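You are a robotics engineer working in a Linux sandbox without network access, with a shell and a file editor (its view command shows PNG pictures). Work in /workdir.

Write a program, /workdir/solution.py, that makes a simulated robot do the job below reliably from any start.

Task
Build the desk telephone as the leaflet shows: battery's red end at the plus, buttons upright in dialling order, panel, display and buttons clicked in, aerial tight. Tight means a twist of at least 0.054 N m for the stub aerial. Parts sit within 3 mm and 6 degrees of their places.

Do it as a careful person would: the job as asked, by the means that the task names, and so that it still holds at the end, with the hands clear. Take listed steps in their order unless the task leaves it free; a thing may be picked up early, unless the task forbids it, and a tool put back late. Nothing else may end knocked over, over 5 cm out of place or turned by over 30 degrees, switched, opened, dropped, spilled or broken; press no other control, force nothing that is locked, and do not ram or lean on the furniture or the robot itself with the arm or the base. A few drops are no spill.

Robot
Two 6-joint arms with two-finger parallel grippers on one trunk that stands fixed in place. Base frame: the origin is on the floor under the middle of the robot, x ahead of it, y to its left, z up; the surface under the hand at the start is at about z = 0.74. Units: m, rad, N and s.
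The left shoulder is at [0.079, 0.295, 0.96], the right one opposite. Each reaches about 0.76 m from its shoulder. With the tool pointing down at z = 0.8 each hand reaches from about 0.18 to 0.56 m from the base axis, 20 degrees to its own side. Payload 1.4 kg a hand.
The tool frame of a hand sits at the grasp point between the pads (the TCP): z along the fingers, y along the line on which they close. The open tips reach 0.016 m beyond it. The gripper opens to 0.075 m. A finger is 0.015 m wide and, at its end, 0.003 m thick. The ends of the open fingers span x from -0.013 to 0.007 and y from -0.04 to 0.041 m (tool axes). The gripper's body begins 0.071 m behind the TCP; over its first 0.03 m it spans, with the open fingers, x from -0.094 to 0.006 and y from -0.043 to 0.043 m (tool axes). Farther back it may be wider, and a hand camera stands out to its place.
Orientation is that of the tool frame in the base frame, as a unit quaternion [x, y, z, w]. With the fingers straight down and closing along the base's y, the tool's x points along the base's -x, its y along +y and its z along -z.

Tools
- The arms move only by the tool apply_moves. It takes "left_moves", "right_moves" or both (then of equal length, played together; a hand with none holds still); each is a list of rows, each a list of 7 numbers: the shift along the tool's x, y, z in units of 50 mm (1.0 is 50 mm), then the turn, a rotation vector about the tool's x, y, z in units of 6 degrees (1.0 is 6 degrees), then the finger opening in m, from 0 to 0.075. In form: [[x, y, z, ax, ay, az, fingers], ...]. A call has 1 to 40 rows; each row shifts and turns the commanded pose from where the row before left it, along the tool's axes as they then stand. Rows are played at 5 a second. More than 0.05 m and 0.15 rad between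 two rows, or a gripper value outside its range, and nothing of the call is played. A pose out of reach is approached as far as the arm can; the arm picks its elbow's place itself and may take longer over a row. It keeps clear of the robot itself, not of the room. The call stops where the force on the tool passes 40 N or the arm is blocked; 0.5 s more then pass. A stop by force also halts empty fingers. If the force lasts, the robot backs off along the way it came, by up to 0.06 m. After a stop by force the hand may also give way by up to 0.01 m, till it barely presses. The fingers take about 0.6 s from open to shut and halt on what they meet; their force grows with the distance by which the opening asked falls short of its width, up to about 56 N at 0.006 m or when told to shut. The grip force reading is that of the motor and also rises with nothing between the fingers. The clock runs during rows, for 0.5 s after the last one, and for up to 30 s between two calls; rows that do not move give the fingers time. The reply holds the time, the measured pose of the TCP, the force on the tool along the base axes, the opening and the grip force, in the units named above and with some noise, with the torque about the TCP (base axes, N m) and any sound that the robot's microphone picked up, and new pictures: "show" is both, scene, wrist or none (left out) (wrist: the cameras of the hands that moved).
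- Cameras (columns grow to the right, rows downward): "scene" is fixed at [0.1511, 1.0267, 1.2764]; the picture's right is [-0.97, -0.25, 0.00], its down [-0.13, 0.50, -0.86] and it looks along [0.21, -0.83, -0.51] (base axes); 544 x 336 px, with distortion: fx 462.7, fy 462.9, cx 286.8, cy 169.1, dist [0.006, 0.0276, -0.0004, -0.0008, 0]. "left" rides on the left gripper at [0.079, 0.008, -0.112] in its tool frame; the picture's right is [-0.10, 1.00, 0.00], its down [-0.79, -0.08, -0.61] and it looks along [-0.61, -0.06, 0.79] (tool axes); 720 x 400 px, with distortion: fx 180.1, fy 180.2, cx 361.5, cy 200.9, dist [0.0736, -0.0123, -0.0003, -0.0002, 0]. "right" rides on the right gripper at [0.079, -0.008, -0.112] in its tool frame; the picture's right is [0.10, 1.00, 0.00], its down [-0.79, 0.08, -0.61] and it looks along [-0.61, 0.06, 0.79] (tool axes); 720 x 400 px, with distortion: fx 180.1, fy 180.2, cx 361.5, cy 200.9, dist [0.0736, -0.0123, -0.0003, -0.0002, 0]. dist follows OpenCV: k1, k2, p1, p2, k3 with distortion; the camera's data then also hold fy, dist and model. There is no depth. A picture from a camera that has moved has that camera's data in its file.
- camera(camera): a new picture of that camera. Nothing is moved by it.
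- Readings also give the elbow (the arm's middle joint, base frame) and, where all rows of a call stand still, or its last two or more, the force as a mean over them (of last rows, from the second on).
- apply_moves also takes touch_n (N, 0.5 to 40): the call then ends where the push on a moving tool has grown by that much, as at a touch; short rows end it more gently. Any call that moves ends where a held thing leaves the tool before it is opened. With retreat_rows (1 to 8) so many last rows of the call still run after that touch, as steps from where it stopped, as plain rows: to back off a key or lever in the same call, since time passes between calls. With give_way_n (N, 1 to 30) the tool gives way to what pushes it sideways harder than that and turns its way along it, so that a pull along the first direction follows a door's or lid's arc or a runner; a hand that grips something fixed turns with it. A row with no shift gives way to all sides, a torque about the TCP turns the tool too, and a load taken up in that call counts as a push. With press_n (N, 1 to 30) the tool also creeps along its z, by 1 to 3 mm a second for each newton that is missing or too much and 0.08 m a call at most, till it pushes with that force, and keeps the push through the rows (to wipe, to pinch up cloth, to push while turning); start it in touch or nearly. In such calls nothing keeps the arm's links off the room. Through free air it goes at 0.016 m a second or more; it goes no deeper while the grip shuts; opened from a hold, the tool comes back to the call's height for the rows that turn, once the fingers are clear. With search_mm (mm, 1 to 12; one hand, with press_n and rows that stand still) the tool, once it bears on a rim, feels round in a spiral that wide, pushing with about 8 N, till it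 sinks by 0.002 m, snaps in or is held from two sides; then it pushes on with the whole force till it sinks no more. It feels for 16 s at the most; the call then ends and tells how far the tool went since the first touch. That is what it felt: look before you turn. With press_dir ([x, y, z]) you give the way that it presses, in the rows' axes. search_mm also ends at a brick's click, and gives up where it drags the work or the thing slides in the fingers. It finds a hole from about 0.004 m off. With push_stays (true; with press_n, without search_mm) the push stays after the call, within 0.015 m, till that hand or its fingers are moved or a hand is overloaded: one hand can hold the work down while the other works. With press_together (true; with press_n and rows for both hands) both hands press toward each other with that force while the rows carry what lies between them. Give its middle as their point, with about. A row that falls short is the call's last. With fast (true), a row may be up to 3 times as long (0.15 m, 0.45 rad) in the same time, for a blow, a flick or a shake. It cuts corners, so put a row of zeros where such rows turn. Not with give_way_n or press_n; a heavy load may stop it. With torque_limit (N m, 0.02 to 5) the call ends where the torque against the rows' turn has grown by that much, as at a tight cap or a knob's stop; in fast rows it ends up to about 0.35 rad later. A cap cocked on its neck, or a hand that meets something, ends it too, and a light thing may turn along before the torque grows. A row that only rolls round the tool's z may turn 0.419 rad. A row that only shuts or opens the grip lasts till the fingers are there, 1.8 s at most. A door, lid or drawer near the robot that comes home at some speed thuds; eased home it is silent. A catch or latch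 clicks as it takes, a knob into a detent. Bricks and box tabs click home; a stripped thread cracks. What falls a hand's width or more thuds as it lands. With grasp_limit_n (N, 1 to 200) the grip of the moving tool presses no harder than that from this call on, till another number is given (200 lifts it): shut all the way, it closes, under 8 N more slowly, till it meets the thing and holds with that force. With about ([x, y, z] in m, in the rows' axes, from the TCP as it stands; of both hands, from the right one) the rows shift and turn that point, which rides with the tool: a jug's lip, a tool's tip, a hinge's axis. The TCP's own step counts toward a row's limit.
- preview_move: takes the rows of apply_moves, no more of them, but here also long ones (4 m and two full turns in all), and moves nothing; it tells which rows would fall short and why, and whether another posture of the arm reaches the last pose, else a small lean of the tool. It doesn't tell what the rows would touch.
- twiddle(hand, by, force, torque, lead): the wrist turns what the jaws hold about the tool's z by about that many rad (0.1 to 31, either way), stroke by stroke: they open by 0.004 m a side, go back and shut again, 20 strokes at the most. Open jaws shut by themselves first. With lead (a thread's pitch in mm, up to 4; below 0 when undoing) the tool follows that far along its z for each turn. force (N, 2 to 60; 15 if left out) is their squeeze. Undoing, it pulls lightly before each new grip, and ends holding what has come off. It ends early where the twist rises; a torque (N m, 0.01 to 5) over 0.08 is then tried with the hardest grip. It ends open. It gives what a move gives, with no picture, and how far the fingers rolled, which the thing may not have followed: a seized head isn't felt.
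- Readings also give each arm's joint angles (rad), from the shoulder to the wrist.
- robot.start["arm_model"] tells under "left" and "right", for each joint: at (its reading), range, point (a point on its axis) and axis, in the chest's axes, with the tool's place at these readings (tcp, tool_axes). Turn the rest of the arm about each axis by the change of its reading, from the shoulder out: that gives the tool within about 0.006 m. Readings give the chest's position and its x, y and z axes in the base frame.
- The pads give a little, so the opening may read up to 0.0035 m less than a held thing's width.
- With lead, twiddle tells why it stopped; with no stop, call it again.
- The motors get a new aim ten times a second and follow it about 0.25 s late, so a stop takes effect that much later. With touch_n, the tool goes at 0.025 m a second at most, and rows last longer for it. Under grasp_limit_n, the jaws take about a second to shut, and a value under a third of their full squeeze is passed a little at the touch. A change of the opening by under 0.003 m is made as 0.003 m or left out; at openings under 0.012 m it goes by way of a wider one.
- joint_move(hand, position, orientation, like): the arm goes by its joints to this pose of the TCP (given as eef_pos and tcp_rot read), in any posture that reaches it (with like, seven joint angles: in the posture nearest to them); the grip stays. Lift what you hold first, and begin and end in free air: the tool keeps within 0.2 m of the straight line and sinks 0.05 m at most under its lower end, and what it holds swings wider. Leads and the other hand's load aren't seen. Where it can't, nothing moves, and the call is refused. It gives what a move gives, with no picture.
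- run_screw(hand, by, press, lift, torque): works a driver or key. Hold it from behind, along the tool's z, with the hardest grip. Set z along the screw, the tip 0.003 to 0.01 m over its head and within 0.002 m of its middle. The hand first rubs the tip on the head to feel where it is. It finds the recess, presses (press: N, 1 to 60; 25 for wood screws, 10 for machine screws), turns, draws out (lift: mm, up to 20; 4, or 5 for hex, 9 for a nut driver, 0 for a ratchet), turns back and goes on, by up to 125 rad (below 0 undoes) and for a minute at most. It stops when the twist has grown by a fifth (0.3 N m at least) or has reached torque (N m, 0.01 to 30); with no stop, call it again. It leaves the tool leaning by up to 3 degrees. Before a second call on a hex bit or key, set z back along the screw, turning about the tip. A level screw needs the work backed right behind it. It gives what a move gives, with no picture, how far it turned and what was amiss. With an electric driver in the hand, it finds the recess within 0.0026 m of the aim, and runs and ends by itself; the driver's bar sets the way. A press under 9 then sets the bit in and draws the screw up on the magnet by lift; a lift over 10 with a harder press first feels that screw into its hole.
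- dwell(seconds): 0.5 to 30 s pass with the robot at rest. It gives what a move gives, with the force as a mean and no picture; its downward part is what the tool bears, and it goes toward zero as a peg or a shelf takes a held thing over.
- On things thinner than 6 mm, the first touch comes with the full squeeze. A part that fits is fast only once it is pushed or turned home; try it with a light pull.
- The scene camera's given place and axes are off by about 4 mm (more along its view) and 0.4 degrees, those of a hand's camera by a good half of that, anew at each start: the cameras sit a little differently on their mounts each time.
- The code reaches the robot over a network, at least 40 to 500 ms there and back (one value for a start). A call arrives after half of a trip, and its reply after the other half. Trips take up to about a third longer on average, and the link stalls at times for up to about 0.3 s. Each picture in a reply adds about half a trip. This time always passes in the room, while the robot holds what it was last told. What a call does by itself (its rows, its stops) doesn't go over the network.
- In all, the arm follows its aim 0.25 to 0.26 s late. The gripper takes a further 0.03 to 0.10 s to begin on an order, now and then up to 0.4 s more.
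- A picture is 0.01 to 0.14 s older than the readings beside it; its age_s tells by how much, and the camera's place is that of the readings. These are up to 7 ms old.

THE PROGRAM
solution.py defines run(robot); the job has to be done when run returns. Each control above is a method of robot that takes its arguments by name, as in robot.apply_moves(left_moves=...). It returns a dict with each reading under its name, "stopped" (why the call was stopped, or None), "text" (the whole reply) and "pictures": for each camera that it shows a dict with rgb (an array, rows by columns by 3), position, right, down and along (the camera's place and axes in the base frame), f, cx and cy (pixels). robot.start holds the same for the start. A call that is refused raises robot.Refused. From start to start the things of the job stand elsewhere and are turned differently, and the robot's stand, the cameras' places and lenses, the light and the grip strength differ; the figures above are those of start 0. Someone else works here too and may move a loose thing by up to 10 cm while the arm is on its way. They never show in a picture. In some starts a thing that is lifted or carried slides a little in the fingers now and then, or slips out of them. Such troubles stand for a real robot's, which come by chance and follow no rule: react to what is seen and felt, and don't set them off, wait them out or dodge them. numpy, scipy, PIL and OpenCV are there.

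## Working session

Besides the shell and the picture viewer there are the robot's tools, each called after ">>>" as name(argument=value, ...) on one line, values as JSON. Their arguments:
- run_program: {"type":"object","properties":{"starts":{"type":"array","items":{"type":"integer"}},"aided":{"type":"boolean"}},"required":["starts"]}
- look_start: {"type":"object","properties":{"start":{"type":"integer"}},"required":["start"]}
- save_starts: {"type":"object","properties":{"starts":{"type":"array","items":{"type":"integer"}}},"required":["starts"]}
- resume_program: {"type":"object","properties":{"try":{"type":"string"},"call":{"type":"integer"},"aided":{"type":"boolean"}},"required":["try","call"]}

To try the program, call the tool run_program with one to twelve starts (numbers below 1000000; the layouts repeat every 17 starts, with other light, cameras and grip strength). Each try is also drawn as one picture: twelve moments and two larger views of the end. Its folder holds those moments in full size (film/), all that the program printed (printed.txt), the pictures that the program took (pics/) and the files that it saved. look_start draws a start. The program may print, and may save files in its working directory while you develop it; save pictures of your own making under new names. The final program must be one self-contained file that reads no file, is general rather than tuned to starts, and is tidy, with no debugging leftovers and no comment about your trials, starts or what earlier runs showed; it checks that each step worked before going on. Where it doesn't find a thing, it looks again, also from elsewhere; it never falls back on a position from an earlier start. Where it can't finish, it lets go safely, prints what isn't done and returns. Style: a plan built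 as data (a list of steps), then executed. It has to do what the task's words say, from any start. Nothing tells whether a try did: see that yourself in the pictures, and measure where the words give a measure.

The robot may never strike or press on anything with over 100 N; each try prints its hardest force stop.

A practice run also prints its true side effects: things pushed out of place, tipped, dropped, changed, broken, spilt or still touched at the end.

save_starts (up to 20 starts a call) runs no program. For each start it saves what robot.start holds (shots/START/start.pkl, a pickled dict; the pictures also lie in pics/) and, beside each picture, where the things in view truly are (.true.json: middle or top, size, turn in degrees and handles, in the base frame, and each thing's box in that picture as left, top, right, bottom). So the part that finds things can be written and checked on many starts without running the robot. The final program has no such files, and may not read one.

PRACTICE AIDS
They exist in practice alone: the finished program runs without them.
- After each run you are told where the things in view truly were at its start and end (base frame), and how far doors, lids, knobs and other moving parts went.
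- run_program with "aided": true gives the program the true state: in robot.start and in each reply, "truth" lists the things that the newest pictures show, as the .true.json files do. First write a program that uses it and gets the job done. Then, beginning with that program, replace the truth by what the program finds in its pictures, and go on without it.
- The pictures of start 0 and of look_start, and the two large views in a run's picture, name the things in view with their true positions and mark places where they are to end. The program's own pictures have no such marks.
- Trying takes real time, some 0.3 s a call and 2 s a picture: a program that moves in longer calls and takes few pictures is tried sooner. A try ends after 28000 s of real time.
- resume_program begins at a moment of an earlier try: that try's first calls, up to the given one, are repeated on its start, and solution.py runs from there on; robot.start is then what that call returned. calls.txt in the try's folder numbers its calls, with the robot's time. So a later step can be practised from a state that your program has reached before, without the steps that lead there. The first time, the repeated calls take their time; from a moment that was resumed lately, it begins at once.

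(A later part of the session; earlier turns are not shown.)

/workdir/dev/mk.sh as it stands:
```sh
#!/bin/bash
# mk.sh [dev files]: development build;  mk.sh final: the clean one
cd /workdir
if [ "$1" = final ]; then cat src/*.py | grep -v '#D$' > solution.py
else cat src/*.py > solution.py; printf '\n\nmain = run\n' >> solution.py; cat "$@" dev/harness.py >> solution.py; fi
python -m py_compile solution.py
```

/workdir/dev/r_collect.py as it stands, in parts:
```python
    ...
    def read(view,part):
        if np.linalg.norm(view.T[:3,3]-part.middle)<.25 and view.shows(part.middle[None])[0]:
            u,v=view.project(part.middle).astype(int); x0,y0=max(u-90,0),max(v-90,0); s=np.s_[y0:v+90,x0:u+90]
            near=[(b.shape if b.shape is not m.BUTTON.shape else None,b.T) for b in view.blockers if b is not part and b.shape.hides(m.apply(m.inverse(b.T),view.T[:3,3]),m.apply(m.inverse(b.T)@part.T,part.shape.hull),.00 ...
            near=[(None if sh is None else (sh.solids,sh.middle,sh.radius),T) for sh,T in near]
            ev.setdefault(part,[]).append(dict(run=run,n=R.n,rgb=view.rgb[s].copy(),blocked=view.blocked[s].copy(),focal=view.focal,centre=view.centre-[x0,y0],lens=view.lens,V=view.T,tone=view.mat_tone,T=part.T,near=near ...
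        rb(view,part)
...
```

```bash
cd /workdir; dev/save.sh; cat src/a_geo.py src/b_shape.py src/c_chain.py src/e_hand.py src/i_room.py | grep -v '#D$'
```

```text
"""Builds the desk telephone from its parts on the mat.

The hands' cameras find each part by fitting its edges to their pictures. The same pictures tell where the arms truly
are and how a held part sits in the fingers. `PLAN`, at the end, lists the steps; each one checks its own result and is
tried anew after trouble.
"""
import collections
import copy
import functools
import itertools
import re

import cv2
import numpy as np
from scipy import fft
from scipy.linalg import block_diag
from scipy.ndimage import minimum
from scipy.optimize import differential_evolution, linear_sum_assignment
from scipy.spatial import ConvexHull
from scipy.spatial.transform import Rotation

MM = 0.001
DEG = np.pi / 180
UP = np.array([0.0, 0.0, 1.0])


# ---------------------------------------------------------------- poses (4 x 4 matrices)

def unit(v):
    return v / (np.linalg.norm(v, axis=-1, keepdims=True) + 1e-12)


def rotation(vector):
    return cv2.Rodrigues(np.asarray(vector, float))[0]


def rotvec(matrix):
    return Rotation.from_matrix(matrix[:3, :3]).as_rotvec()


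def pose(position=(0, 0, 0), turn=None):
    T = np.eye(4)
    T[:3, 3] = position
    if turn is not None:
        T[:3, :3] = turn
    return T


def shift(x=0.0, y=0.0, z=0.0):
    return pose((x, y, z))


def spin(axis, degrees):
    return pose(turn=rotation(np.eye(3)["xyz".index(axis)] * degrees * DEG))


def flat_pose(x, y, z, yaw):
    return shift(x, y, z) @ spin("z", yaw)


def inverse(T):
    return pose(-T[:3, :3].T @ T[:3, 3], T[:3, :3].T)


def apply(T, points):
    return np.asarray(points, float) @ T[:3, :3].T + T[:3, 3]


def nudge(T, d):
    """T shifted by d[:3] and turned by d[3:] about its own origin, both in the outer axes."""
    return pose(T[:3, 3] + d[:3], rotation(d[3:]) @ T[:3, :3])


def gap(A, B):
    """The nudge that takes B to A."""
    return np.r_[A[:3, 3] - B[:3, 3], rotvec(A[:3, :3] @ B[:3, :3].T)]


def apart(A, B, mm, degrees):
    """Whether two poses differ by more than so much."""
    change = gap(A, B)
    return np.linalg.norm(change[:3]) > mm * MM or np.linalg.norm(change[3:]) > degrees * DEG


def yaw_of(T):
    return np.degrees(np.arctan2(T[1, 0], T[0, 0]))


def wrap(degrees, period=360.0):
    return (degrees + period / 2) % period - period / 2


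def angle_between(a, b):
    return np.degrees(np.arccos(np.clip(np.dot(unit(a), unit(b)), -1, 1)))


# ---------------------------------------------------------------- shapes (built in mm, kept in m)

SHARP, HOLLOW, ROUND, LINE = 0, 1, 2, 3
SKIN = 2 * MM


class Shape:
    """A thing as the edges that a camera sees on it and the convex solids that hide what is behind."""

    def __init__(self, spacing=3.0):
        self.spacing = spacing
        self.rows = []
        self.solids = []
        self.corners = []

    def edge(self, a, b, normal_a, normal_b, kind=SHARP, weight=1.0):
        a, b = np.array(a, float), np.array(b, float)
        length = np.linalg.norm(b - a)
        count = max(1, int(round(length / self.spacing)))
        margin = min(1.0, 0.25 * length) / length
        for f in margin + (1 - 2 * margin) * (np.arange(count) + 0.5) / count:
            self.rows.append(np.r_[(a + f * (b - a)) * MM, unit(b - a), unit(np.array(normal_a, float)),
                                   unit(np.array(normal_b, float)), kind, weight])

    def solid(self, points, edges=True, smooth=0.0, foot=1.0, weight=1.0):
        """A convex solid. Creases under `smooth` degrees show only in outline; `foot` weighs the lowest edges."""
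        points = np.array(points, float)
        hull = ConvexHull(points)
        planes = np.unique(np.round(hull.equations, 5), axis=0)
        self.solids.append(planes * [1, 1, 1, MM])
        self.corners.append(points[hull.vertices] * MM)
        if not edges:
            return
        lowest = points[:, 2].min() + 1e-6
        for i, (face, neighbours) in enumerate(zip(hull.simplices, hull.neighbors)):
            for k, j in enumerate(neighbours):
                crease = angle_between(hull.equations[i, :3], hull.equations[j, :3])
                a, b = points[np.delete(face, k)]
                share = weight * (foot if max(a[2], b[2]) < lowest else 1.0)
                if j > i and crease > 0.5 and share > 0:
                    self.edge(a, b, hull.equations[i, :3], hull.equations[j, :3],
                              ROUND if crease < smooth else SHARP, share)

    def box(self, x0, x1, y0, y1, z0, z1, **style):
        self.solid(list(itertools.product((x0, x1), (y0, y1), (z0, z1))), **style)

    def lathe(self, x, y, profile, sides=16, **style):
        self.solid([(*p, z) for r, z in profile for p in circle(x, y, r, sides)], smooth=400 / sides, **style)

    def rounded(self, x0, x1, y0, y1, z0, z1, r, **style):
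        turns = np.radians([0, 30, 60, 90])
        ball = [(np.cos(a) * np.cos(b), np.sin(a) * np.cos(b), np.sin(b)) for a in turns for b in turns]
        points = [(x + sx * r * u, y + sy * r * v, z + sz * r * w) for u, v, w in ball
                  for x, sx in ((x0 + r, -1), (x1 - r, 1)) for y, sy in ((y0 + r, -1), (y1 - r, 1))
                  for z, sz in ((z0 + r, -1), (z1 - r, 1))]
        self.solid(np.unique(np.round(points, 6), axis=0), smooth=60, **style)

    def loop(self, outline, z, before, after, kind=SHARP, weight=1.0):
        """Edges round an outline; the two faces' normals are given as (outward, upward)."""
        for a, b in zip(outline, np.roll(outline, -1, axis=0)):
            out = unit(np.array([b[1] - a[1], a[0] - b[0], 0.0]))
            self.edge((*a, z), (*b, z), before[0] * out + before[1] * UP, after[0] * out + after[1] * UP,
                      kind, weight)

    def mark(self, outline, z, weight=1.0):
        self.loop(outline, z, (0, 1), (0, 1), weight=weight)

    def pocket(self, x, y, width, length, top, chamfer, weight=1.0):
        self.loop(rectangle(x, y, width + 2 * chamfer, length + 2 * chamfer), top, (0, 1), (-1, 1), weight=weight)
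        self.loop(rectangle(x, y, width, length), top - chamfer, (-1, 1), (-1, 1), weight=weight)

    def ring(self, x, y, width, length, wall, z0, z1):
        """Four walls round a hollow of that width and length; they hide things but bring no edges."""
        for side in (-1, 1):
            self.box(x + side * width / 2, x + side * (width / 2 + wall), y - length / 2 - wall,
                     y + length / 2 + wall, z0, z1, edges=False)
            self.box(x - width / 2, x + width / 2, y + side * length / 2, y + side * (length / 2 + wall), z0, z1,
                     edges=False)

    def joined(self, other, T):
        """This shape with another one fixed to it at T."""
        both, turn = Shape(self.spacing), T[:3, :3].T
        rows = np.array(other.rows)
        both.rows = self.rows + list(np.c_[apply(T, rows[:, :3]), rows[:, 3:12] @ block_diag(turn, turn, turn),
                                           rows[:, 12], rows[:, 13] * other.spacing / self.spacing])
        both.solids = self.solids + [planes @ inverse(T) for planes in other.solids]
        both.corners = self.corners + [apply(T, corners) for corners in other.corners]
        return both.done()

    def done(self):
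        rows = np.array(self.rows).reshape(-1, 14)
        self.points, self.tangents, self.normal_a, self.normal_b = (rows[:, i:i + 3] for i in (0, 3, 6, 9))
        self.kind, self.weight = rows[:, 12], rows[:, 13]
        self.hull = np.vstack(self.corners)
        self.low, self.high = self.hull.min(0), self.hull.max(0)
        self.middle, self.radius = (self.low + self.high) / 2, np.linalg.norm(self.high - self.low) / 2
        return self

    def bulk(self):
        """Points all through the shape, but for a `SKIN` inside its bounds."""
        points = grid(*(np.linspace(a + SKIN, b - SKIN, 3 + int((b - a) / 0.008)) for a, b in zip(self.low, self.high)))
        return points[self.distance(points) < 0.5 * MM]

    def facing(self, eye, some=slice(None)):
        """Which of `some` edge points face an eye (or each of a column of eyes) in the shape's own frame."""
        sight, kind = unit(eye - self.points[some]), self.kind[some]
        a, b = (sight * self.normal_a[some]).sum(-1), (sight * self.normal_b[some]).sum(-1)
        return np.select([kind == SHARP, kind == ROUND], [np.maximum(a, b) > 0.03, a * b < 0], np.minimum(a, b) > 0.03)

    def hides(self, eye, points, grow=-0.15 * MM):
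        """Which of the points lie behind the shape for that eye."""
        hidden = np.zeros(len(points), bool)
        near = np.linalg.norm(np.cross(unit(points - eye), self.middle - eye), axis=1) < self.radius + grow
        for planes in self.solids if near.any() else ():
            at_eye = (planes[:, :3] @ eye + planes[:, 3] - grow)[:, None]
            at_point = planes[:, :3] @ points[near].T + planes[:, 3:] - grow
            crossing = at_eye / (at_eye - at_point + 1e-15)
            enter = np.where(at_eye > 0, np.where(at_point < 0, crossing, 2.0), 0.0).max(0)
            leave = np.where((at_eye <= 0) & (at_point > 0), crossing, 1.0).min(0)
            hidden[near] |= enter < leave
        return hidden

    def distance(self, points):
        """Roughly how far each point (of an array of any layout) lies outside the shape."""
        return np.min([(points @ planes[:, :3].T + planes[:, 3]).max(-1) for planes in self.solids], axis=0)


def rectangle(x, y, width, length):
    return np.array([(-1, -1), (1, -1), (1, 1), (-1, 1)]) * [width / 2, length / 2] + [x, y]


def circle(x, y, radius, sides=16):
    turns = (np.arange(sides) + 0.5) * 2 * np.pi / sides
    return np.c_[x + radius * np.cos(turns), y + radius * np.sin(turns)]


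# ---------------------------------------------------------------- the arm's kinematics

JOINTS = [0, 1, 3, 4, 5, 6]


def turns_about(axis, point, angles):
    """The poses that turn by each of the angles about a line."""
    K = np.cross(np.eye(3), axis)
    angles = np.asarray(angles)[..., None, None]
    T = np.zeros(angles.shape[:-2] + (4, 4))
    T[..., :3, :3] = np.eye(3) + np.sin(angles) * K + (1 - np.cos(angles)) * (K @ K)
    T[..., :3, 3] = point - T[..., :3, :3] @ point
    T[..., 3, 3] = 1
    return T


class Chain:
    """A swivel, three parallel hinges and a wrist of two joints, laid out at the posture `home`."""

    home = np.array([0, 0, 0, 0, np.pi / 2, 0])

    def __init__(self, model, chest):
        self.low, self.high = self.range = np.array(model["range"])[JOINTS].T
        points = apply(chest, np.array(model["point"])[JOINTS])
        axes = unit(np.array(model["axis"])[JOINTS] @ chest[:3, :3].T)
        tool = chest @ pose(model["tcp"], Rotation.from_matrix(np.array(model["tool_axes"]).T).as_matrix())
        for j, change in enumerate(self.home - np.array(model["at"])[JOINTS]):
            T = turns_about(axes[j], points[j], change)
            points[j:], axes[j:], tool = apply(T, points[j:]), axes[j:] @ T[:3, :3].T, T @ tool
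        self.points, self.axes, self.tool = points, axes, tool
        self.wrist = points[5] + axes[5] * (axes[5] @ (points[4] - points[5]))

    def narrow(self, offsets):
        """Takes in that the joints truly stand so far (rad) beyond their readings, and so meet their stops earlier."""
        self.low, self.high = self.range - [np.minimum(offsets, 0), np.maximum(offsets, 0)]

    def links(self, q):
        """How each link has moved from home, for one posture or many."""
        frames = [np.eye(4)]
        for j in range(6):
            frames.append(frames[-1] @ turns_about(self.axes[j], self.points[j], q[..., j] - self.home[j]))
        return frames

    def forward(self, q):
        return self.links(q)[-1] @ self.tool

    def solve(self, T):
        """Joint angles for tool poses, and how far (rad) they are from the nearest limit: below 0 out of reach."""
        def planar(v):
            return v[..., 0] + 1j * v[..., 2]

        moved = T @ inverse(self.tool)
        wrist = moved[..., :3, :3] @ self.wrist + moved[..., :3, 3] - self.points[0]
        azimuth = np.arctan2(wrist[..., 1], wrist[..., 0])
        turn = turns_about(UP, np.zeros(3), -azimuth)[..., :3, :3] @ moved[..., :3, :3]
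        pointing = turn @ self.axes[5]
        side = np.cross(self.axes[4], self.axes[5])
        lean = np.angle(planar(self.axes[5]) / planar(pointing))
        shoulder, elbow, hinge = planar(self.points[1:4])
        upper, fore = elbow - shoulder, hinge - elbow
        span = (np.hypot(wrist[..., 0], wrist[..., 1]) + 1j * wrist[..., 2] + planar(self.points[0]) - shoulder
                - (planar(self.wrist) - hinge) * np.exp(-1j * lean))
        cosine = (abs(span) ** 2 - abs(upper) ** 2 - abs(fore) ** 2) / (2 * abs(upper) * abs(fore))
        bend = np.arccos(np.clip(cosine, -1, 1))
        q3 = np.angle(fore / upper) + bend
        q2 = np.angle((upper + fore * np.exp(-1j * q3)) / span)
        across = np.einsum("...ji,...j->...i", turn, turns_about(self.axes[1], np.zeros(3), lean)[..., :3, :3]
                           @ self.axes[4])
        q = np.stack([azimuth * self.axes[0, 2], q2, q3, wrap(lean - q2 - q3, 2 * np.pi),
                      np.pi / 2 + np.arcsin(np.clip(pointing[..., 1] * side[1], -1, 1)),
                      np.arctan2(across @ side, across @ self.axes[4])], axis=-1)
        room = np.minimum(q - self.low, self.high - q).min(-1)
        return q, np.minimum(room, np.where(cosine < 1, 0.5 * bend - 0.15, -0.15 - (cosine - 1)))


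# ---------------------------------------------------------------- the gripper (tool axes)

OPEN = 0.075
TIP = 0.015


@functools.lru_cache(maxsize=None)
def gripper(opening_mm):
    shape = Shape(2.0)
    sections = [(15, -6.5, 3.0), (-1, -20, 5.5), (-30, -46, 13), (-58, -92, 22)]
    for side in (-1, 1):
        def at(x, thickness, z):
            return x, side * (opening_mm / 2 + thickness), z

        for pair in zip(sections, sections[1:]):
            shape.solid([at(x, t, z) for z, back, thickness in pair for x in (back, 6.5) for t in (0, thickness)],
                        edges=False)
        front, inward = (1, 0, 0), (0, -side, 0)
        shape.edge(at(6.4, 3.15, 13.5), at(6.4, 5.36, 0), front, front)
        shape.edge(at(6.4, 5.36, -1), at(6.4, 9.72, -19), front, front)
        shape.edge(at(6.4, 0.15, 15), at(6.4, 3.15, 15), front, front, weight=3)
        shape.edge(at(5.4, 0.15, 15), at(-4.1, 0.15, 15), inward, inward)
        shape.edge(at(-8.6, 0.15, 12), at(-31, 0.87, -15), inward, inward)
    reach = max(44, opening_mm / 2 + 23)
    shape.box(-94, 7, -reach, reach, -72, -57, edges=False)
    shape.box(-94, 4, -46, 46, -95, -72, edges=False)
    shape.box(-76, -12, -32, 32, -150, -95, edges=False)
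    return shape.done()


@functools.lru_cache(maxsize=None)
def hand_points(opening_mm):
    """Points on the fingers, and points on the rest of the hand (tool axes)."""
    fingers = [(x, side * (opening_mm / 2 + share * np.interp(-z, [-15, 1, 30, 58], [3.2, 5.5, 13, 22])), z)
               for z in (15, 11, 7, 2, -4, -11, -19, -28, -35, -42, -49) for side in (-1, 1) for share in (0.3, 1)
               for x in np.linspace(np.interp(-z, [-15, 30, 58], [-6.3, -45, -92]), 6.4, 4)]
    reach = max(46, opening_mm / 2 + 23)
    body = np.vstack([grid(np.linspace(-94, 7, 6), np.linspace(-reach, reach, 6), [-57]),
                      grid([-94, 7], np.linspace(-reach, reach, 4), [-75, -95]),
                      grid([65, 85, 105], [-28, -9, 9, 28], [-98]), grid([105], [-28, 0, 28], [-118, -138])])
    return np.array(fingers) * MM, body * MM


def gripper_mask(view, tool, opening):
    """Where the hand's camera sees its own gripper."""
    mask = np.zeros_like(view.blocked)
    for corners in gripper(round(opening / MM)).corners:
        between = (corners[:, None] + corners).reshape(-1, 3) / 2
        cv2.fillConvexPoly(mask, cv2.convexHull(view.project(apply(tool, between)).round().astype(np.int32)), 1)
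    mask[:5] = 1
    return cv2.dilate(mask, np.ones((5, 5), np.uint8))


# ---------------------------------------------------------------- keeping clear of things

STAND = 0.16, 0.857  # how far ahead and how high the robot's own platform reaches
TURRET = 0.066, 1.02  # how far from its axis and how high the hand has to keep off an arm's swivel


class Relief:
    """How high things stand over each millimetre of the table, also with every thing grown sideways."""

    size = np.array([1100, 1500])
    growths = {"exact": 0, "fine": 2, "coarse": 11, "links": 45}

    def __init__(self, mat, bodies, columns=()):
        self.origin = mat.T[:2, 3] - [0.6, 0.75]
        ahead, left = np.ix_(*(self.origin[k] + np.arange(self.size[k]) * MM for k in (0, 1)))
        x, y = ahead - mat.T[0, 3], left - mat.T[1, 3]
        table = np.where((abs(x) < 0.175) & (abs(y) < 0.43), MAT_TOP, MAT_TOP - MAT_THICKNESS)
        leaflet = np.clip((x - 0.21) * 1.75, 0, 0.28) * (abs(y) < 0.22)
        wall, clutter, stand = 2.0 * (y < -0.565), 0.12 * (y > 0.58), 0.12 * ((ahead < STAND[0]) & (abs(left) < 0.44))
        heights = (table + leaflet + wall + clutter + stand).astype(np.float32)
        outlines = [apply(body.T, corners) for body in bodies for corners in body.shape.corners] + list(columns)
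        for corners in sorted(outlines, key=lambda points: points[:, 2].max()):
            cv2.fillConvexPoly(heights, cv2.convexHull(np.array(self.cells(corners)[::-1], np.int32).T.copy()),
                               float(corners[:, 2].max()))
        self.maps = {name: cv2.dilate(heights, np.ones((2 * grow + 1,) * 2, np.uint8))
                     for name, grow in self.growths.items()}

    def cells(self, points):
        return tuple(np.clip(np.rint((points[..., k] - self.origin[k]) / MM), 0, self.size[k] - 1).astype(np.int32)
                     for k in (0, 1))

    def over(self, name, poses, points):
        """For each pose, the least height of the points (given in its axes) over what is below them."""
        placed = (points.astype(np.float32) @ poses[:, :3, :3].transpose(0, 2, 1).astype(np.float32)
                  + poses[:, None, :3, 3].astype(np.float32))
        return (placed[..., 2] - self.maps[name][self.cells(placed)]).min(1)

    def links_clear(self, chain, q):
        frames, spots = chain.links(q), chain.points
        least = [self.over("links", frames[link], np.array(points)) for link, points in (
            (3, np.linspace(spots[2], spots[3], 5)), (4, [spots[3], 2 * spots[4] - chain.wrist]),
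            (6, [chain.wrist, (2 * chain.wrist + chain.tool[:3, 3]) / 3]))]
        return np.min(least, axis=0) - 0.045

    def clearance(self, arm, tools, q, opening, fine=True):
        """How high each of the tool's poses keeps the arm over everything, less the margins its bulkier parts need."""
        fingers, body = hand_points(round(opening / MM))
        read = arm.chain.forward(q)
        corners = body @ read[:, :3, :3].transpose(0, 2, 1) + read[:, None, :3, 3]
        off_stand = np.linalg.norm(np.maximum(corners[..., ::2] - STAND, 0), axis=-1).min(1) - 0.02
        radial = np.linalg.norm(corners[..., :2] - arm.chain.points[0, :2], axis=-1)
        off_turret = np.maximum(radial - TURRET[0], corners[..., 2] - TURRET[1]).min(1)
        return np.min([self.over("fine" if fine else "coarse", tools, fingers), off_stand, off_turret,
                       self.over("coarse", tools, body) - 0.004, self.links_clear(arm.chain, q)], axis=0)
```

```bash
cd /workdir; cat src/d_view.py src/f_calib.py | grep -v '#D$'; sed -n '1,/^BASE = /p' src/g_parts.py | head -n -1
```

```text
# ---------------------------------------------------------------- pictures and fitting shapes to them

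Profiles = collections.namedtuple("Profiles", "points share rate place strength contrast")
PALE, DARK, GREEN, RED, VIVID, BRIGHT, OTHER = range(7)


def ramp(values, low, high):
    return np.clip((values - low) / (high - low), 0, 1)


def spread(along, about):
    """A pose's covariance from its deviations in mm and degrees (one figure or three each)."""
    return np.diag(np.r_[np.ones(3) * along * MM, np.ones(3) * about * DEG] ** 2)


def lever(origin, point):
    """Turns a nudge about `origin` into the same motion as a nudge about `point`."""
    A = np.eye(6)
    A[:3, 3:] = -np.cross(np.eye(3), point[:3, 3] - origin[:3, 3])
    return A


def grain(tones):
    """A picture's edges as vectors of up to unit length, at twice the angle from down its columns to their normal."""
    dx, dy = (cv2.Sobel(tones, -1, *order, scale=1 / 8) for order in ((0, 1), (1, 0)))
    xx, xy, yy = (cv2.transform(product, np.ones((1, 3))) for product in (dx * dx, dx * dy, dy * dy))
    return np.dstack([xx - yy, 2 * xy]) / (xx + yy + 0.003)[..., None]


class Body:
    """A shape at a believed pose. Without a `doubt` (covariance) a fit leaves it where it is."""

    def __init__(self, shape, T, doubt=None):
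        self.shape, self.T, self.doubt = shape, T, doubt

    @property
    def middle(self):
        return apply(self.T, self.shape.middle)


class View:
    """A picture with its lens and its camera's believed pose."""

    def __init__(self, picture):
        self.rgb = picture["rgb"]
        self.focal = np.array([picture["f"], picture.get("fy", picture["f"])])
        self.centre = np.array([picture["cx"], picture["cy"]])
        self.lens = np.array(picture.get("dist", np.zeros(5)), float)
        axes = Rotation.from_matrix(np.array([picture["right"], picture["down"], picture["along"]]).T)
        self.T = pose(picture["position"], axes.as_matrix())
        self.doubt = self.mat_tone = None
        self.blocked = np.zeros(self.rgb.shape[:2], np.uint8)
        self.blockers = []

    def smooth(self):
        return cv2.GaussianBlur(self.rgb.astype(np.float32), (0, 0), 0.6)

    def blue(self):
        red, green, blue = cv2.split(cv2.GaussianBlur(self.smooth, (0, 0), 1.0))
        return cv2.morphologyEx(np.minimum(blue - red, 3 * (blue - green)) / (blue + red + 20), cv2.MORPH_CLOSE,
                                np.ones((5, 5)))

    def tones(self):
        return np.log(self.smooth + 8)

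    def soft_grain(self):
        return sum(cv2.GaussianBlur(grain(self.tones), (0, 0), blur) for blur in (1, 2.5)) / 2

    def tints(self, tones):
        """How far tones are pale, dark, green, red, red or green, pale or green, and not the mat's blue (last axis)."""
        red, green, blue = np.moveaxis(tones - self.mat_tone, -1, 0)
        greenness, light = green - (red + blue) / 2, (red + green + blue) / 3
        is_green, is_red = ramp(greenness, 0.1, 0.2), ramp(-greenness, 0.2, 0.35)
        other = np.maximum(ramp(red - blue, 0.12, 0.35), is_green)
        plain = other * (1 - is_green) * (1 - is_red)
        pale, dark = plain * ramp(light, -0.1, 0.2), plain * ramp(-light, -0.15, 0.1)
        return np.stack([pale, dark, is_green, is_red, is_red + is_green, pale + is_green, other], -1)

    def from_hand(self, mount):
        """The same picture in the tool's frame, with nothing counted as hidden."""
        view = copy.copy(self)
        view.T, view.doubt, view.blocked, view.blockers = mount, None, np.zeros_like(self.blocked), []
        return view

    def project(self, points):
        local = (points - self.T[:3, 3]) @ self.T[:3, :3]
        depth = np.maximum(local[..., 2], 1e-3)
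        x, y = local[..., 0] / depth, local[..., 1] / depth
        k1, k2, p1, p2, k3 = self.lens
        r2 = np.minimum(x * x + y * y, 6.0)
        scale = 1 + r2 * (k1 + r2 * (k2 + r2 * k3))
        u = x * scale + 2 * p1 * np.clip(x * y, -6, 6) + p2 * (r2 + 2 * np.minimum(x * x, 6))
        v = y * scale + 2 * p2 * np.clip(x * y, -6, 6) + p1 * (r2 + 2 * np.minimum(y * y, 6))
        return np.stack([u, v], -1) * self.focal + self.centre

    def rays(self, pixels):
        K = np.array([[self.focal[0], 0, self.centre[0]], [0, self.focal[1], self.centre[1]], [0, 0, 1]])
        flat = cv2.undistortPointsIter(np.array(pixels, float).reshape(-1, 1, 2), K, self.lens, None, None,
                                       (cv2.TERM_CRITERIA_COUNT, 20, 0))[:, 0]
        return unit(np.c_[flat, np.ones(len(flat))]) @ self.T[:3, :3].T

    def shows(self, points):
        """Which points lie in the picture and are not behind the gripper."""
        u, v = np.moveaxis(self.project(points), -1, 0)
        rows, columns = self.blocked.shape
        inside = (u > 4) & (v > 4) & (u < columns - 5) & (v < rows - 5)
        return inside & (self.blocked[(v * inside).astype(int), (u * inside).astype(int)] == 0)

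    def hidden(self, points, but=()):
        hidden = np.zeros(len(points), bool)
        for body in self.blockers:
            if not any(body is other for other in but):
                back = inverse(body.T)
                hidden |= body.shape.hides(apply(back, self.T[:3, 3]), apply(back, points), 0.3 * MM)
        return hidden

    def sample(self, points, image=None):
        pixels = self.project(points).astype(np.float32)
        return cv2.remap(self.smooth if image is None else image, pixels, None, cv2.INTER_CUBIC,
                         borderMode=cv2.BORDER_REPLICATE)

    def seen(self, body, but=()):
        """The indices of a body's edge points that should show."""
        shape = body.shape
        eye = apply(inverse(body.T), self.T[:3, 3])
        index = np.flatnonzero(shape.facing(eye))
        index = index[self.shows(apply(body.T, shape.points[index]))]
        index = index[~shape.hides(eye, shape.points[index])]
        return index[~self.hidden(apply(body.T, shape.points[index]), (body, *but))]

    def profiles(self, body, index, reach, image=None):
        """Looks across a body's edges, `reach` pixels to either side, in half pixels."""
        points = apply(body.T, body.shape.points[index])
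        pixels = self.project(points)
        rates = np.stack([self.project(points + 1e-5 * axis) - pixels for axis in np.eye(3)], -1) / 1e-5
        along = np.einsum("nij,nj->ni", rates, body.shape.tangents[index] @ body.T[:3, :3].T)
        density = np.minimum(1.0, np.linalg.norm(along, axis=1) * body.shape.spacing * MM / 2.5)
        along = unit(along)
        across = along[:, ::-1] * [-1, 1]
        offsets = np.arange(-np.ceil(reach) - 2.5, np.ceil(reach) + 2.6, 0.5)
        spots = pixels[:, None] + offsets[:, None] * across[:, None]
        image = self.smooth if image is None else image
        profile = sum(cv2.remap(image, (spots + k * along[:, None]).astype(np.float32), None, cv2.INTER_CUBIC,
                                borderMode=cv2.BORDER_REPLICATE) for k in (-1, 0, 1)) / 3
        profile = profile.reshape(len(points), len(offsets), -1)
        step = np.linalg.norm(profile[:, 5:-3] - profile[:, 3:-5], axis=2)
        light = profile.mean(2)
        ridge = 2 * light[:, 4:-4] - light[:, :-8] - light[:, 8:]
        is_line = body.shape.kind[index, None] == LINE
        response = np.where(is_line, ridge, step)
        before, here, after = response[:, :-2], response[:, 1:-1], response[:, 2:]
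        contrast = np.where(is_line, light[:, 5:-5] - np.maximum(light[:, 1:-9], light[:, 9:-1]), here)
        contrast = np.maximum(contrast, 0) / (4 + 0.05 * np.abs(light[:, 5:-5]))
        strength = ((here > before) & (here >= after)) * contrast ** 2 / (1 + contrast ** 2)
        curvature = np.minimum(before - 2 * here + after, -1e-6)
        place = offsets[5:-5] + np.clip(0.25 * (before - after) / curvature, -0.25, 0.25)
        return Profiles(points, density * body.shape.weight[index], np.einsum("ni,nij->nj", across, rates), place,
                        strength, contrast)

    def edges(self, body, index, width, image=None):
        """For edge points: the points, the pixels to the likeliest edge across them, its strength, their shares
        and the pixels across per metre."""
        found = self.profiles(body, index, 2 * width, image)
        best = np.arange(len(index)), (found.strength * (1 + 0.15 * np.log1p(found.contrast))
                                       * np.exp(-0.5 * (found.place / width) ** 2)).argmax(1)
        return found.points, found.place[best], found.strength[best], found.share, found.rate


def agreement(views, body, changes, reach):
    """How much of a body's edges lies on the pictures' edges after each of many nudges about its middle, of up to
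    `reach` mm, and how much edge there was to see."""
    scores, amount = np.zeros(len(changes)), 1e-6
    for view in views:
        index = view.seen(body)
        if len(index):
            found = view.profiles(body, index, 2 * reach + 2)
            soft = np.pad(found.strength, ((0, 0), (3, 3)))
            soft = np.max([np.roll(soft, k, axis=1) * np.exp(-0.2 * k * k) for k in range(-2, 3)], axis=0)
            rates = np.c_[found.rate, np.cross(found.points - body.middle, found.rate)]
            amount = amount + found.share.sum()
            for some in np.array_split(np.arange(len(changes)), len(changes) // 500 + 1):
                columns = np.clip(np.rint(2 * rates @ changes[some].T) + soft.shape[1] // 2, 0, soft.shape[1] - 1)
                scores[some] += found.share @ np.take_along_axis(soft, columns.astype(int), 1)
    return scores, amount


def snap(views, body, reach):
    """The level nudge, up to `reach` mm, that lays most of a body's edges on the pictures' edges.

    Also returns by how much that raises their share, and how much edge there was to see.
    """
    steps = np.arange(-reach, reach + 1) * MM
    turns = steps[abs(steps) < min(reach - 0.5, 600 / reach ** 2) * MM] / body.shape.radius
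    changes = grid(steps, steps, [0], [0], [0], turns)
    scores, amount = agreement(views, body, changes, reach)
    distances = np.hypot(np.linalg.norm(changes[:, :2], axis=1), changes[:, 5] * body.shape.radius)
    best = np.argmax(scores / amount - 0.05 * distances / (reach * MM))
    change = lever(pose(body.middle), body.T) @ changes[best]
    return change, (scores[best] - scores[distances < 1.1 * MM].max()) / amount, amount


def adjust(views, bodies, widths, channel=None, believed=None):
    """Moves the doubtful ones among views and bodies till the bodies' edges lie on the pictures' edges.

    Each of them gets `sure`, the covariance that is left. Returns, for each body, the share of its
    edges that the pictures bear out and how much edge there was to see.
    """
    free = [item for item in (*views, *bodies) if item.doubt is not None]
    slots = {id(item): slice(6 * k, 6 * k + 6) for k, item in enumerate(free)}
    believed = [(believed or {}).get(item, item.T) for item in free]
    prior = block_diag(*[np.linalg.inv(item.doubt) for item in free]) if free else np.zeros((0, 0))
    information, visible = prior, {}
    for round_, width in enumerate(widths):
        rows, offsets, weights, shares, owners = [np.zeros((0, len(prior)))], [[]], [[]], [[]], [[]]
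        for view, (k, body) in itertools.product(views, enumerate(bodies)):
            if round_ % 3 == 0:
                visible[id(view), k] = view.seen(body)
            if len(visible[id(view), k]):
                points, offset, strength, share, rate = view.edges(body, visible[id(view), k], width,
                                                                   channel and channel(view))
                row = np.zeros((len(points), len(prior)))
                for item, sign in ((view, -1), (body, 1)):
                    if item.doubt is not None:
                        row[:, slots[id(item)]] = sign * np.c_[rate, np.cross(points - item.T[:3, 3], rate)]
                for gathered, new in zip((rows, offsets, weights, shares, owners),
                                         (row, offset, strength * share, share, np.full(len(points), k))):
                    gathered.append(new)
        rows, offsets, weights, shares, owners = map(np.concatenate, (rows, offsets, weights, shares, owners))
        pull = prior @ np.concatenate([[]] + [gap(T, item.T) for T, item in zip(believed, free)])
        step = np.zeros(len(prior))
        for tolerance in (1.0, 0.7, 0.5, 0.5):
            trust = weights / (1 + ((offsets - rows @ step) / (tolerance * width)) ** 2) ** 2 / (0.5 * width) ** 2
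            information = prior + rows.T @ (rows * trust[:, None])
            step = np.linalg.solve(information, pull + rows.T @ (trust * offsets))
        for item in free:
            item.T = nudge(item.T, step[slots[id(item)]])
    covariance = np.linalg.inv(information)
    for item in free:
        item.sure = covariance[slots[id(item)], slots[id(item)]]
    borne = weights * np.exp(-0.5 * ((offsets - rows @ step) / 0.6) ** 2)
    amounts = np.bincount(owners.astype(int), shares, len(bodies))
    return np.bincount(owners.astype(int), borne, len(bodies)) / (amounts + 1e-6), amounts


def overlap(view, mat, doubt):
    """The nudge of the camera, within its doubt, that lays the mat's outline most tightly round the picture's blue."""
    random = np.random.default_rng(0)
    v, u = random.integers(view.blocked.shape, size=(9000, 2)).T
    v, u = v[view.blocked[v, u] == 0], u[view.blocked[v, u] == 0]
    vote = 1.15 * ramp(view.blue[v, u] / np.percentile(view.blue[v, u], 97), 0.4, 0.6) - 0.15
    rays, middle, scatter = view.rays(np.c_[u, v]).T.astype(np.float32), np.zeros(6), doubt
    for _ in range(14):
        changes = middle + random.standard_normal((160, 6)) @ np.linalg.cholesky(scatter).T
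        turned = Rotation.from_rotvec(changes[:, 3:]).as_matrix().astype(np.float32) @ rays
        eyes = (view.T[:3, 3] + changes[:, :3] - mat.T[:3, 3]).astype(np.float32)[..., None]
        hits = abs(eyes[:, :2] + turned[:, :2] * eyes[:, 2:] / np.maximum(-turned[:, 2:], 1e-3))
        scores = ((hits[:, 0] < mat.shape.high[0]) & (hits[:, 1] < mat.shape.high[1])) @ vote
        best = changes[np.argsort((changes @ np.linalg.inv(doubt) * changes).sum(1) - scores)[:24]]
        scatter = 0.2 * scatter + 0.8 * (best - middle).T @ (best - middle) / len(best)
        middle = best.mean(0)
    return middle


def grid(*axes):
    return np.array(list(itertools.product(*axes)), float)


# ---------------------------------------------------------------- where an arm truly is

class Calibration:
    """Learns from located pictures how an arm's true pose departs from its readings.

    Every link may sit a little askew and every joint gives under the weight beyond it. What is left
    over in the last picture is taken to hold for postures near that picture's.
    """

    noise = spread(0.6, 0.12)

    def __init__(self, chain):
        self.chain = chain
        self.pivots = np.vstack([chain.points, chain.tool[:3, 3]])
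        links = [spread(15, 1.0)] + [spread(1.5, 0.25) for _ in range(5)] + [spread(4, 0.5)]
        for link, axis in zip(links, chain.axes):
            link[3:, 3:] += np.outer(axis, axis) * (2.5 * DEG) ** 2
        self.prior = block_diag(*links, np.diag(np.full(6, 0.02 ** 2)))
        self.values, self.covariance = np.zeros(len(self.prior)), self.prior
        self.sightings = []
        self.left_over = np.zeros(6), self.noise, chain.home

    def model(self, q, derive=True):
        """The tool's poses for the postures q (n by 6), and their derivatives by the values."""
        chain = self.chain
        frames = np.array(chain.links(q)[1:])
        places = np.einsum("jnab,jb->jna", frames[..., :3, :3], chain.points) + frames[..., :3, 3]
        axes = np.einsum("jnab,jb->jna", frames[..., :3, :3], chain.axes)
        hand = frames[5, :, :3, :3] @ (chain.wrist + chain.tool[:3, 3]) / 2 + frames[5, :, :3, 3]
        loads = np.array([sum(np.einsum("na,na->n", np.cross(mass - places[j], -UP), axes[j])
                              for mass in (places[2], places[3], hand)[np.clip(j - 1, 0, 2):]) for j in range(6)])
        F, stages = np.tile(np.eye(4), (len(q), 1, 1)), []
        for j, (pivot, error) in enumerate(zip(self.pivots, self.values[:42].reshape(7, 6))):
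            stages.append((F[:, :3, :3], F[:, :3, :3] @ (pivot + error[:3]) + F[:, :3, 3]))
            F = F @ pose(pivot + error[:3], rotation(error[3:])) @ shift(*-pivot)
            if j < 6:
                F = F @ turns_about(chain.axes[j], pivot, q[:, j] - chain.home[j] + self.values[42 + j] * loads[j])
        T = F @ chain.tool
        if not derive:
            return T
        J = np.zeros((len(q), 6, len(self.values)))
        for j, (turn, place) in enumerate(stages):
            J[:, :3, 6 * j:6 * j + 3] = J[:, 3:, 6 * j + 3:6 * j + 6] = turn
            J[:, :3, 6 * j + 3:6 * j + 6] = np.cross(turn, (T[:, :3, 3] - place)[:, :, None], axis=1)
            if j < 6:
                J[:, :, 42 + j] = J[:, :, 6 * j + 3:6 * j + 6] @ chain.axes[j] * loads[j][:, None]
        return T, J

    def truth(self, read):
        """The true pose of the tool for a pose that is read, and its covariance."""
        q = self.chain.solve(read)[0]
        T, J = (item[0] for item in self.model(q[None]))
        rest, doubt, posture = self.left_over
        near = np.exp(-np.linalg.norm(q - posture) / 0.5)
        return nudge(T, near * rest), J @ self.covariance @ J.T + near ** 2 * doubt + (1.1 - near ** 2) * self.noise

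    def reading(self, T):
        """The pose that is read when the tool truly is at T."""
        read = T
        for _ in range(4):
            read = read @ inverse(self.truth(read)[0]) @ T
        return read

    def postures(self, T):
        """Roughly the joint angles that take the tool to many true poses, and their room as in Chain.solve."""
        q, room = self.chain.solve(T)
        near = room > -0.35
        if near.any():
            read = self.chain.forward(q[near]) @ np.linalg.inv(self.model(q[near], False)) @ T[near]
            q[near], room[near] = self.chain.solve(read)
        return q, room

    def move_tool(self, change):
        """Takes in that the tool lies elsewhere on the hand than the sightings so far assumed."""
        self.sightings = [(q, T @ change, weight) for q, T, weight in self.sightings]
        self.fit()

    def learn(self, read, T, information):
        """Takes in that the tool was seen at T, as surely as the information matrix says."""
        weight = np.linalg.solve(np.eye(6) + information @ self.noise, information)
        self.sightings.append((self.chain.solve(read)[0], T, (weight + weight.T) / 2))
        self.fit()

    def fit(self):
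        postures, seen, weights = map(np.array, zip(*self.sightings))
        stiffness = np.linalg.inv(self.prior)
        for step in range(4):
            poses, J = self.model(postures)
            errors = np.c_[seen[:, :3, 3] - poses[:, :3, 3],
                           Rotation.from_matrix(seen[:, :3, :3] @ poses[:, :3, :3].transpose(0, 2, 1)).as_rotvec()]
            misfit = np.einsum("na,nab,nb->n", errors, weights, errors)
            trusted = J.transpose(0, 2, 1) @ (weights / (1 + (step > 0) * misfit / 25)[:, None, None])
            if step < 3:
                self.covariance = np.linalg.inv(stiffness + (trusted @ J).sum(0))
                self.values += self.covariance @ (np.einsum("nka,na->k", trusted, errors) - stiffness @ self.values)
        self.chain.narrow((self.values[:36].reshape(6, 6)[:, 3:] * self.chain.axes).sum(1))
        gain = self.noise @ weights[-1]
        self.left_over = gain @ errors[-1], self.noise - gain @ self.noise, postures[-1]


# ---------------------------------------------------------------- the parts (mm; origin at the bottom's middle)

MAT_TOP, MAT_THICKNESS = 0.746, 0.006
KEYS = {name: (-50 + 32 * column, 14 - 27 * row)
        for row, names in enumerate([["1", "2", "3", "call"], "456", "789", "*0#"])
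        for column, name in enumerate(names)}


def mat_shape():
    shape = Shape(8.0)
    shape.box(-174.6, 174.6, -429.8, 429.8, -6, 0, edges=False)
    shape.loop(rectangle(0, 0, 349.2, 859.6), 0, (0, 1), (1, 0), ROUND, 0.5)
    shape.loop(rectangle(0, 0, 349.2, 859.6), -6, (0, -1), (1, 0), ROUND, 0.2)
    shape.loop(rectangle(0, 0, 336.2, 846.6), 0, (0, 1), (0, 1), LINE)
    return shape.done()


def base_shape():
    shape = Shape()
    shape.loop(rectangle(0, 0, 190, 180), 24, (0, 1), (1, 0))
    shape.loop(rectangle(0, 0, 190, 180), 0, (1, 0), (1, 0), weight=0.1)
    for x, y in rectangle(0, 0, 190, 180):
        shape.edge((x, y, 0), (x, y, 24), (x, 0, 0), (0, y, 0))
    shape.loop(rectangle(29, 0, 125.5, 173.5), 24, (0, 1), (-1, 0))
    shape.loop(rectangle(29, 0, 125.5, 173.5), 5, (0, 1), (-1, 0), HOLLOW, 0.5)
    shape.ring(29, 0, 125.5, 173.5, 3.2, 0, 24)
    shape.box(-95, 95, -90, 90, 0, 5, edges=False)
    shape.box(-95, -34, -90, 90, 0, 16, edges=False)
    shape.box(-95, -34, -33.8, 33.8, 0, 24, edges=False)
    for y in (-59, 59):
        shape.pocket(-66, y, 45.4, 45.4, 24, 2.5)
        shape.loop(rectangle(-66, y, 45.4, 45.4), 16, (0, 1), (-1, 0), HOLLOW, 0.5)
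        shape.ring(-66, y, 45.4, 45.4, 3, 0, 21.5)
        shape.ring(-66, y, 50.4, 50.4, 3.7, 0, 24)
    shape.mark(rectangle(2, -42, 52, 38), 9)
    shape.loop(rectangle(2, -42, 47, 33), 7.9, (-1, 1), (-1, 1))
    shape.mark(rectangle(58, -42, 44, 44), 9)
    shape.mark(circle(58, -42, 19.4, 32), 9)
    for x, y in itertools.product((-13, 71), (23, 65)):
        shape.lathe(x, y, [(4, 5), (4, 9)], foot=0)
    for x in (-14, 72):
        shape.lathe(x, 44, [(2, 5), (2, 14), (0.8, 16)], sides=12, foot=0)
    return shape.done()


def panel_shape():
    shape = Shape()
    shape.loop(rectangle(0, 0, 132, 180), 14, (0, 1), (1, 0))
    shape.loop(rectangle(0, 0, 132, 180), 4.4, (1, 0), (1, 0), weight=0.3)
    shape.box(-62, 62, -86, 86, 0, 4.4, edges=False)
    shape.box(-66, 66, -90, 90, 4.4, 7, edges=False)
    for x, y in KEYS.values():
        shape.pocket(x, y, 20.6, 14.6, 14, 1.2)
        shape.loop(rectangle(x, y, 20.6, 14.6), 7, (0, 1), (-1, 0), HOLLOW, 0.5)
    for y0, y1 in ((-90, -74.3), (-59.7, -47.3), (-32.7, -20.3), (-5.7, 6.7), (21.3, 90)):
        shape.box(-66, 66, y0, y1, 7, 13, edges=False)
    for x0, x1, y1 in ((-66, -60.3, 22), (-39.7, -28.3, 22), (-7.7, 3.7, 22), (24.3, 35.7, 22), (56.3, 66, 22),
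                       (35, 57, 6.7)):
        shape.box(x0, x1, -90, y1, 7, 13, edges=False)
    shape.loop(rectangle(-14, 60, 88, 40), 24, (0, 1), (1, 0))
    shape.loop(rectangle(-14, 60, 88, 40), 14, (0, 1), (1, 0), HOLLOW, 0.5)
    shape.pocket(-14, 60, 80.7, 32.7, 24, 1.3)
    shape.loop(rectangle(-14, 60, 80.7, 32.7), 14, (0, 1), (-1, 0), HOLLOW, 0.5)
    shape.ring(-14, 60, 80.7, 32.7, 3.6, 13, 22.9)
    shape.lathe(50, 74, [(3, 13), (3, 20), (2, 21)], sides=12, foot=0)
    return shape.done()


def battery_shape():
    shape = Shape(2.0)
    shape.box(-23, 23, -16, 16, 0, 12, foot=0.3)
    shape.edge((8.3, -16, 12), (8.3, 16, 12), UP, UP)
    return shape.done()


def speaker_shape():
    shape = Shape(2.0)
    shape.lathe(0, 0, [(18, 0), (18, 3.7)], sides=24, foot=0.5)
    shape.lathe(0, 0, [(11, 3.7), (11, 14)], sides=20, foot=0.1)
    return shape.done()


def board_shape():
    shape = Shape()
    shape.box(-50, 50, -28, 28, 0, 1.6, foot=0.3)
    shape.box(-17, 17, -14, 14, 1.6, 10.6, foot=0.1)
    for x in (-43, 43):
        shape.mark(circle(x, 0, 2.7, 8), 1.6, 0.7)
    return shape.done()


def display_shape():
    shape = Shape()
    shape.box(-40, 40, -16, 16, 0, 18, foot=0.3)
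    shape.mark(rectangle(0, 3.8, 72.7, 20.3), 18)
    shape.mark(rectangle(0, -10.3, 31.7, 3.3), 18)
    return shape.done()


def button_shape():
    shape = Shape(1.5)
    shape.box(-10, 10, -7, 7, 0, 17)
    return shape.done()


def aerial_shape():
    shape = Shape(2.0)
    shape.lathe(0, 0, [(9.2, 0), (9.2, 14)], sides=20)
    shape.lathe(0, 0, [(7.1, 14), (6.5, 67)], sides=20, foot=0)
    return shape.done()


def handset_shape():
    shape = Shape()
    for y in (-59, 59):
        shape.rounded(-22.1, 22.1, y - 22.1, y + 22.1, 0, 27, 4.9, foot=0.3)
    shape.rounded(-19, 19, -76.2, 76.2, 19.6, 36, 5.9)
    return shape.done()


def rails_shape():
    shape = Shape()
    shape.box(-50, 50, -28, 28, -8, 0)
    return shape.done()


def spot_shape():
    shape = Shape()
    shape.box(-1, 1, -1, 1, -1, 0)
    return shape.done()


def seat(x, y, z):
    return shift(x * MM, y * MM, z * MM)


def grips(tip, closing, width, pitches, cost=0.0, back=0.0, floor=-99.0):
    """Ways to hold a part, each as (the tool's pose in the part's frame, the width between the fingers, a cost).

    The fingertips lie round the point `tip`, drawn `back` along the fingers and kept above `floor`, and close along
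    the part's axis `closing`. At pitch 0 they come from above; a greater pitch leans the hand toward its camera.
    """
    down = {"x": spin("z", 90), "y": spin("z", 0), "z": spin("x", 90)}[closing] @ spin("y", 180)
    return [(seat(*tip[:2], max(tip[2], floor + 6.4 * abs(np.sin(pitch * DEG)))) @ down @ spin("z", flip)
             @ spin("y", -pitch) @ shift(z=-TIP - back * MM), width * MM, cost)
            for flip in (0, 180) for pitch in pitches]


class Kind:
    """What parts of one sort have in common.

    `paint` lists patches (middle and size, in mm) with their tint, and `sides` the ways they may lie, each with the
    height where their outline is crispest. Turned about their upright by one of the `twins` (degrees), they are as
    before. They may be let go on the mat while they still lean by `slack` degrees. Overturned ones are rolled upright
    by way of the `stages` (degrees about their y).
    """

    def __init__(self, shape, ways, paint=(), sides=(), twins=(0,), slack=0, stages=()):
        self.shape, self.sides, self.stages = shape, sides, stages
        ways = [(tool, width, cost) for tool, width, cost in ways
                if shape.distance(apply(tool, hand_points(75)[1])).min() > 0.008
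                and (not width or shape.distance(apply(tool, hand_points(round(width / MM))[0])).min() > 0)]
        self.tools, self.widths, self.costs = map(np.array, zip(*ways))
        self.twins = np.array([spin("z", degrees) for degrees in twins])
        self.paint = [((middle + grid(*[(-0.5, 0, 0.5)] * 3) * size) * MM, tint) for middle, size, tint in paint]
        tips = self.tools @ shift(z=TIP)
        between = np.linalg.inv(tips)[:, None] @ tips
        tilts = np.degrees(np.arccos(np.clip(between[..., 2, 2], -1, 1)))
        tilts[(between[..., 1, 1] < 0.999) | (abs(between[..., :3, 3]).max(-1) > 0.002) | (tilts > slack + 1)] = np.inf
        self.neighbours, self.tilts = np.argsort(tilts)[:, :5], np.sort(tilts)[:, :5]


LEANS, ALL_ROUND, UPRIGHT = range(-30, 41, 10), range(-180, 180, 10), np.eye(4)
MAT = mat_shape()
```

```bash
cd /workdir; dev/mk.sh final; python - <<'E'
import ast,re,collections
s=open('/workdir/solution.py').read(); t=ast.parse(s)
words=collections.Counter(re.findall(r'[A-Za-z_]\w*',s))
names=[n.name for n in ast.walk(t) if isinstance(n,(ast.FunctionDef,ast.ClassDef))]+[n.id for n in ast.walk(t) if isinstance(n,ast.Name) and isinstance(n.ctx,ast.Store)]+[n.attr for n in ast.walk(t) if isinstance(n,ast.Attribute) and isinstance(n.ctx,ast.Store)]+[a.asname or a.name for n in ast.walk(t) if isinstance(n,(ast.Import,ast.ImportFrom)) for a in n.names]
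print('once:',sorted({n for n in names if words[n]==1}))
for f in ast.walk(t):
    if isinstance(f,ast.FunctionDef):
        st={n.id for n in ast.walk(f) if isinstance(n,ast.Name) and isinstance(n.ctx,ast.Store)}|{a.arg for a in f.args.args}
        ld={n.id for n in ast.walk(f) if isinstance(n,ast.Name) and isinstance(n.ctx,ast.Load)}
        if st-ld-{'_','self'}: print(f.name,st-ld-{'_','self'})
print(len(s.splitlines()),max(map(len,s.splitlines())), re.findall(r'note\(|open\(|truth"|traceback|#D',s))
E
rm -rf old/v058; cp -r src old/v058; md5sum solution.py
```

```text
once: []
trials {'views'}
2758 120 []
27c80f903255fe9dc5d25f04d9fdb7ce  solution.py
```

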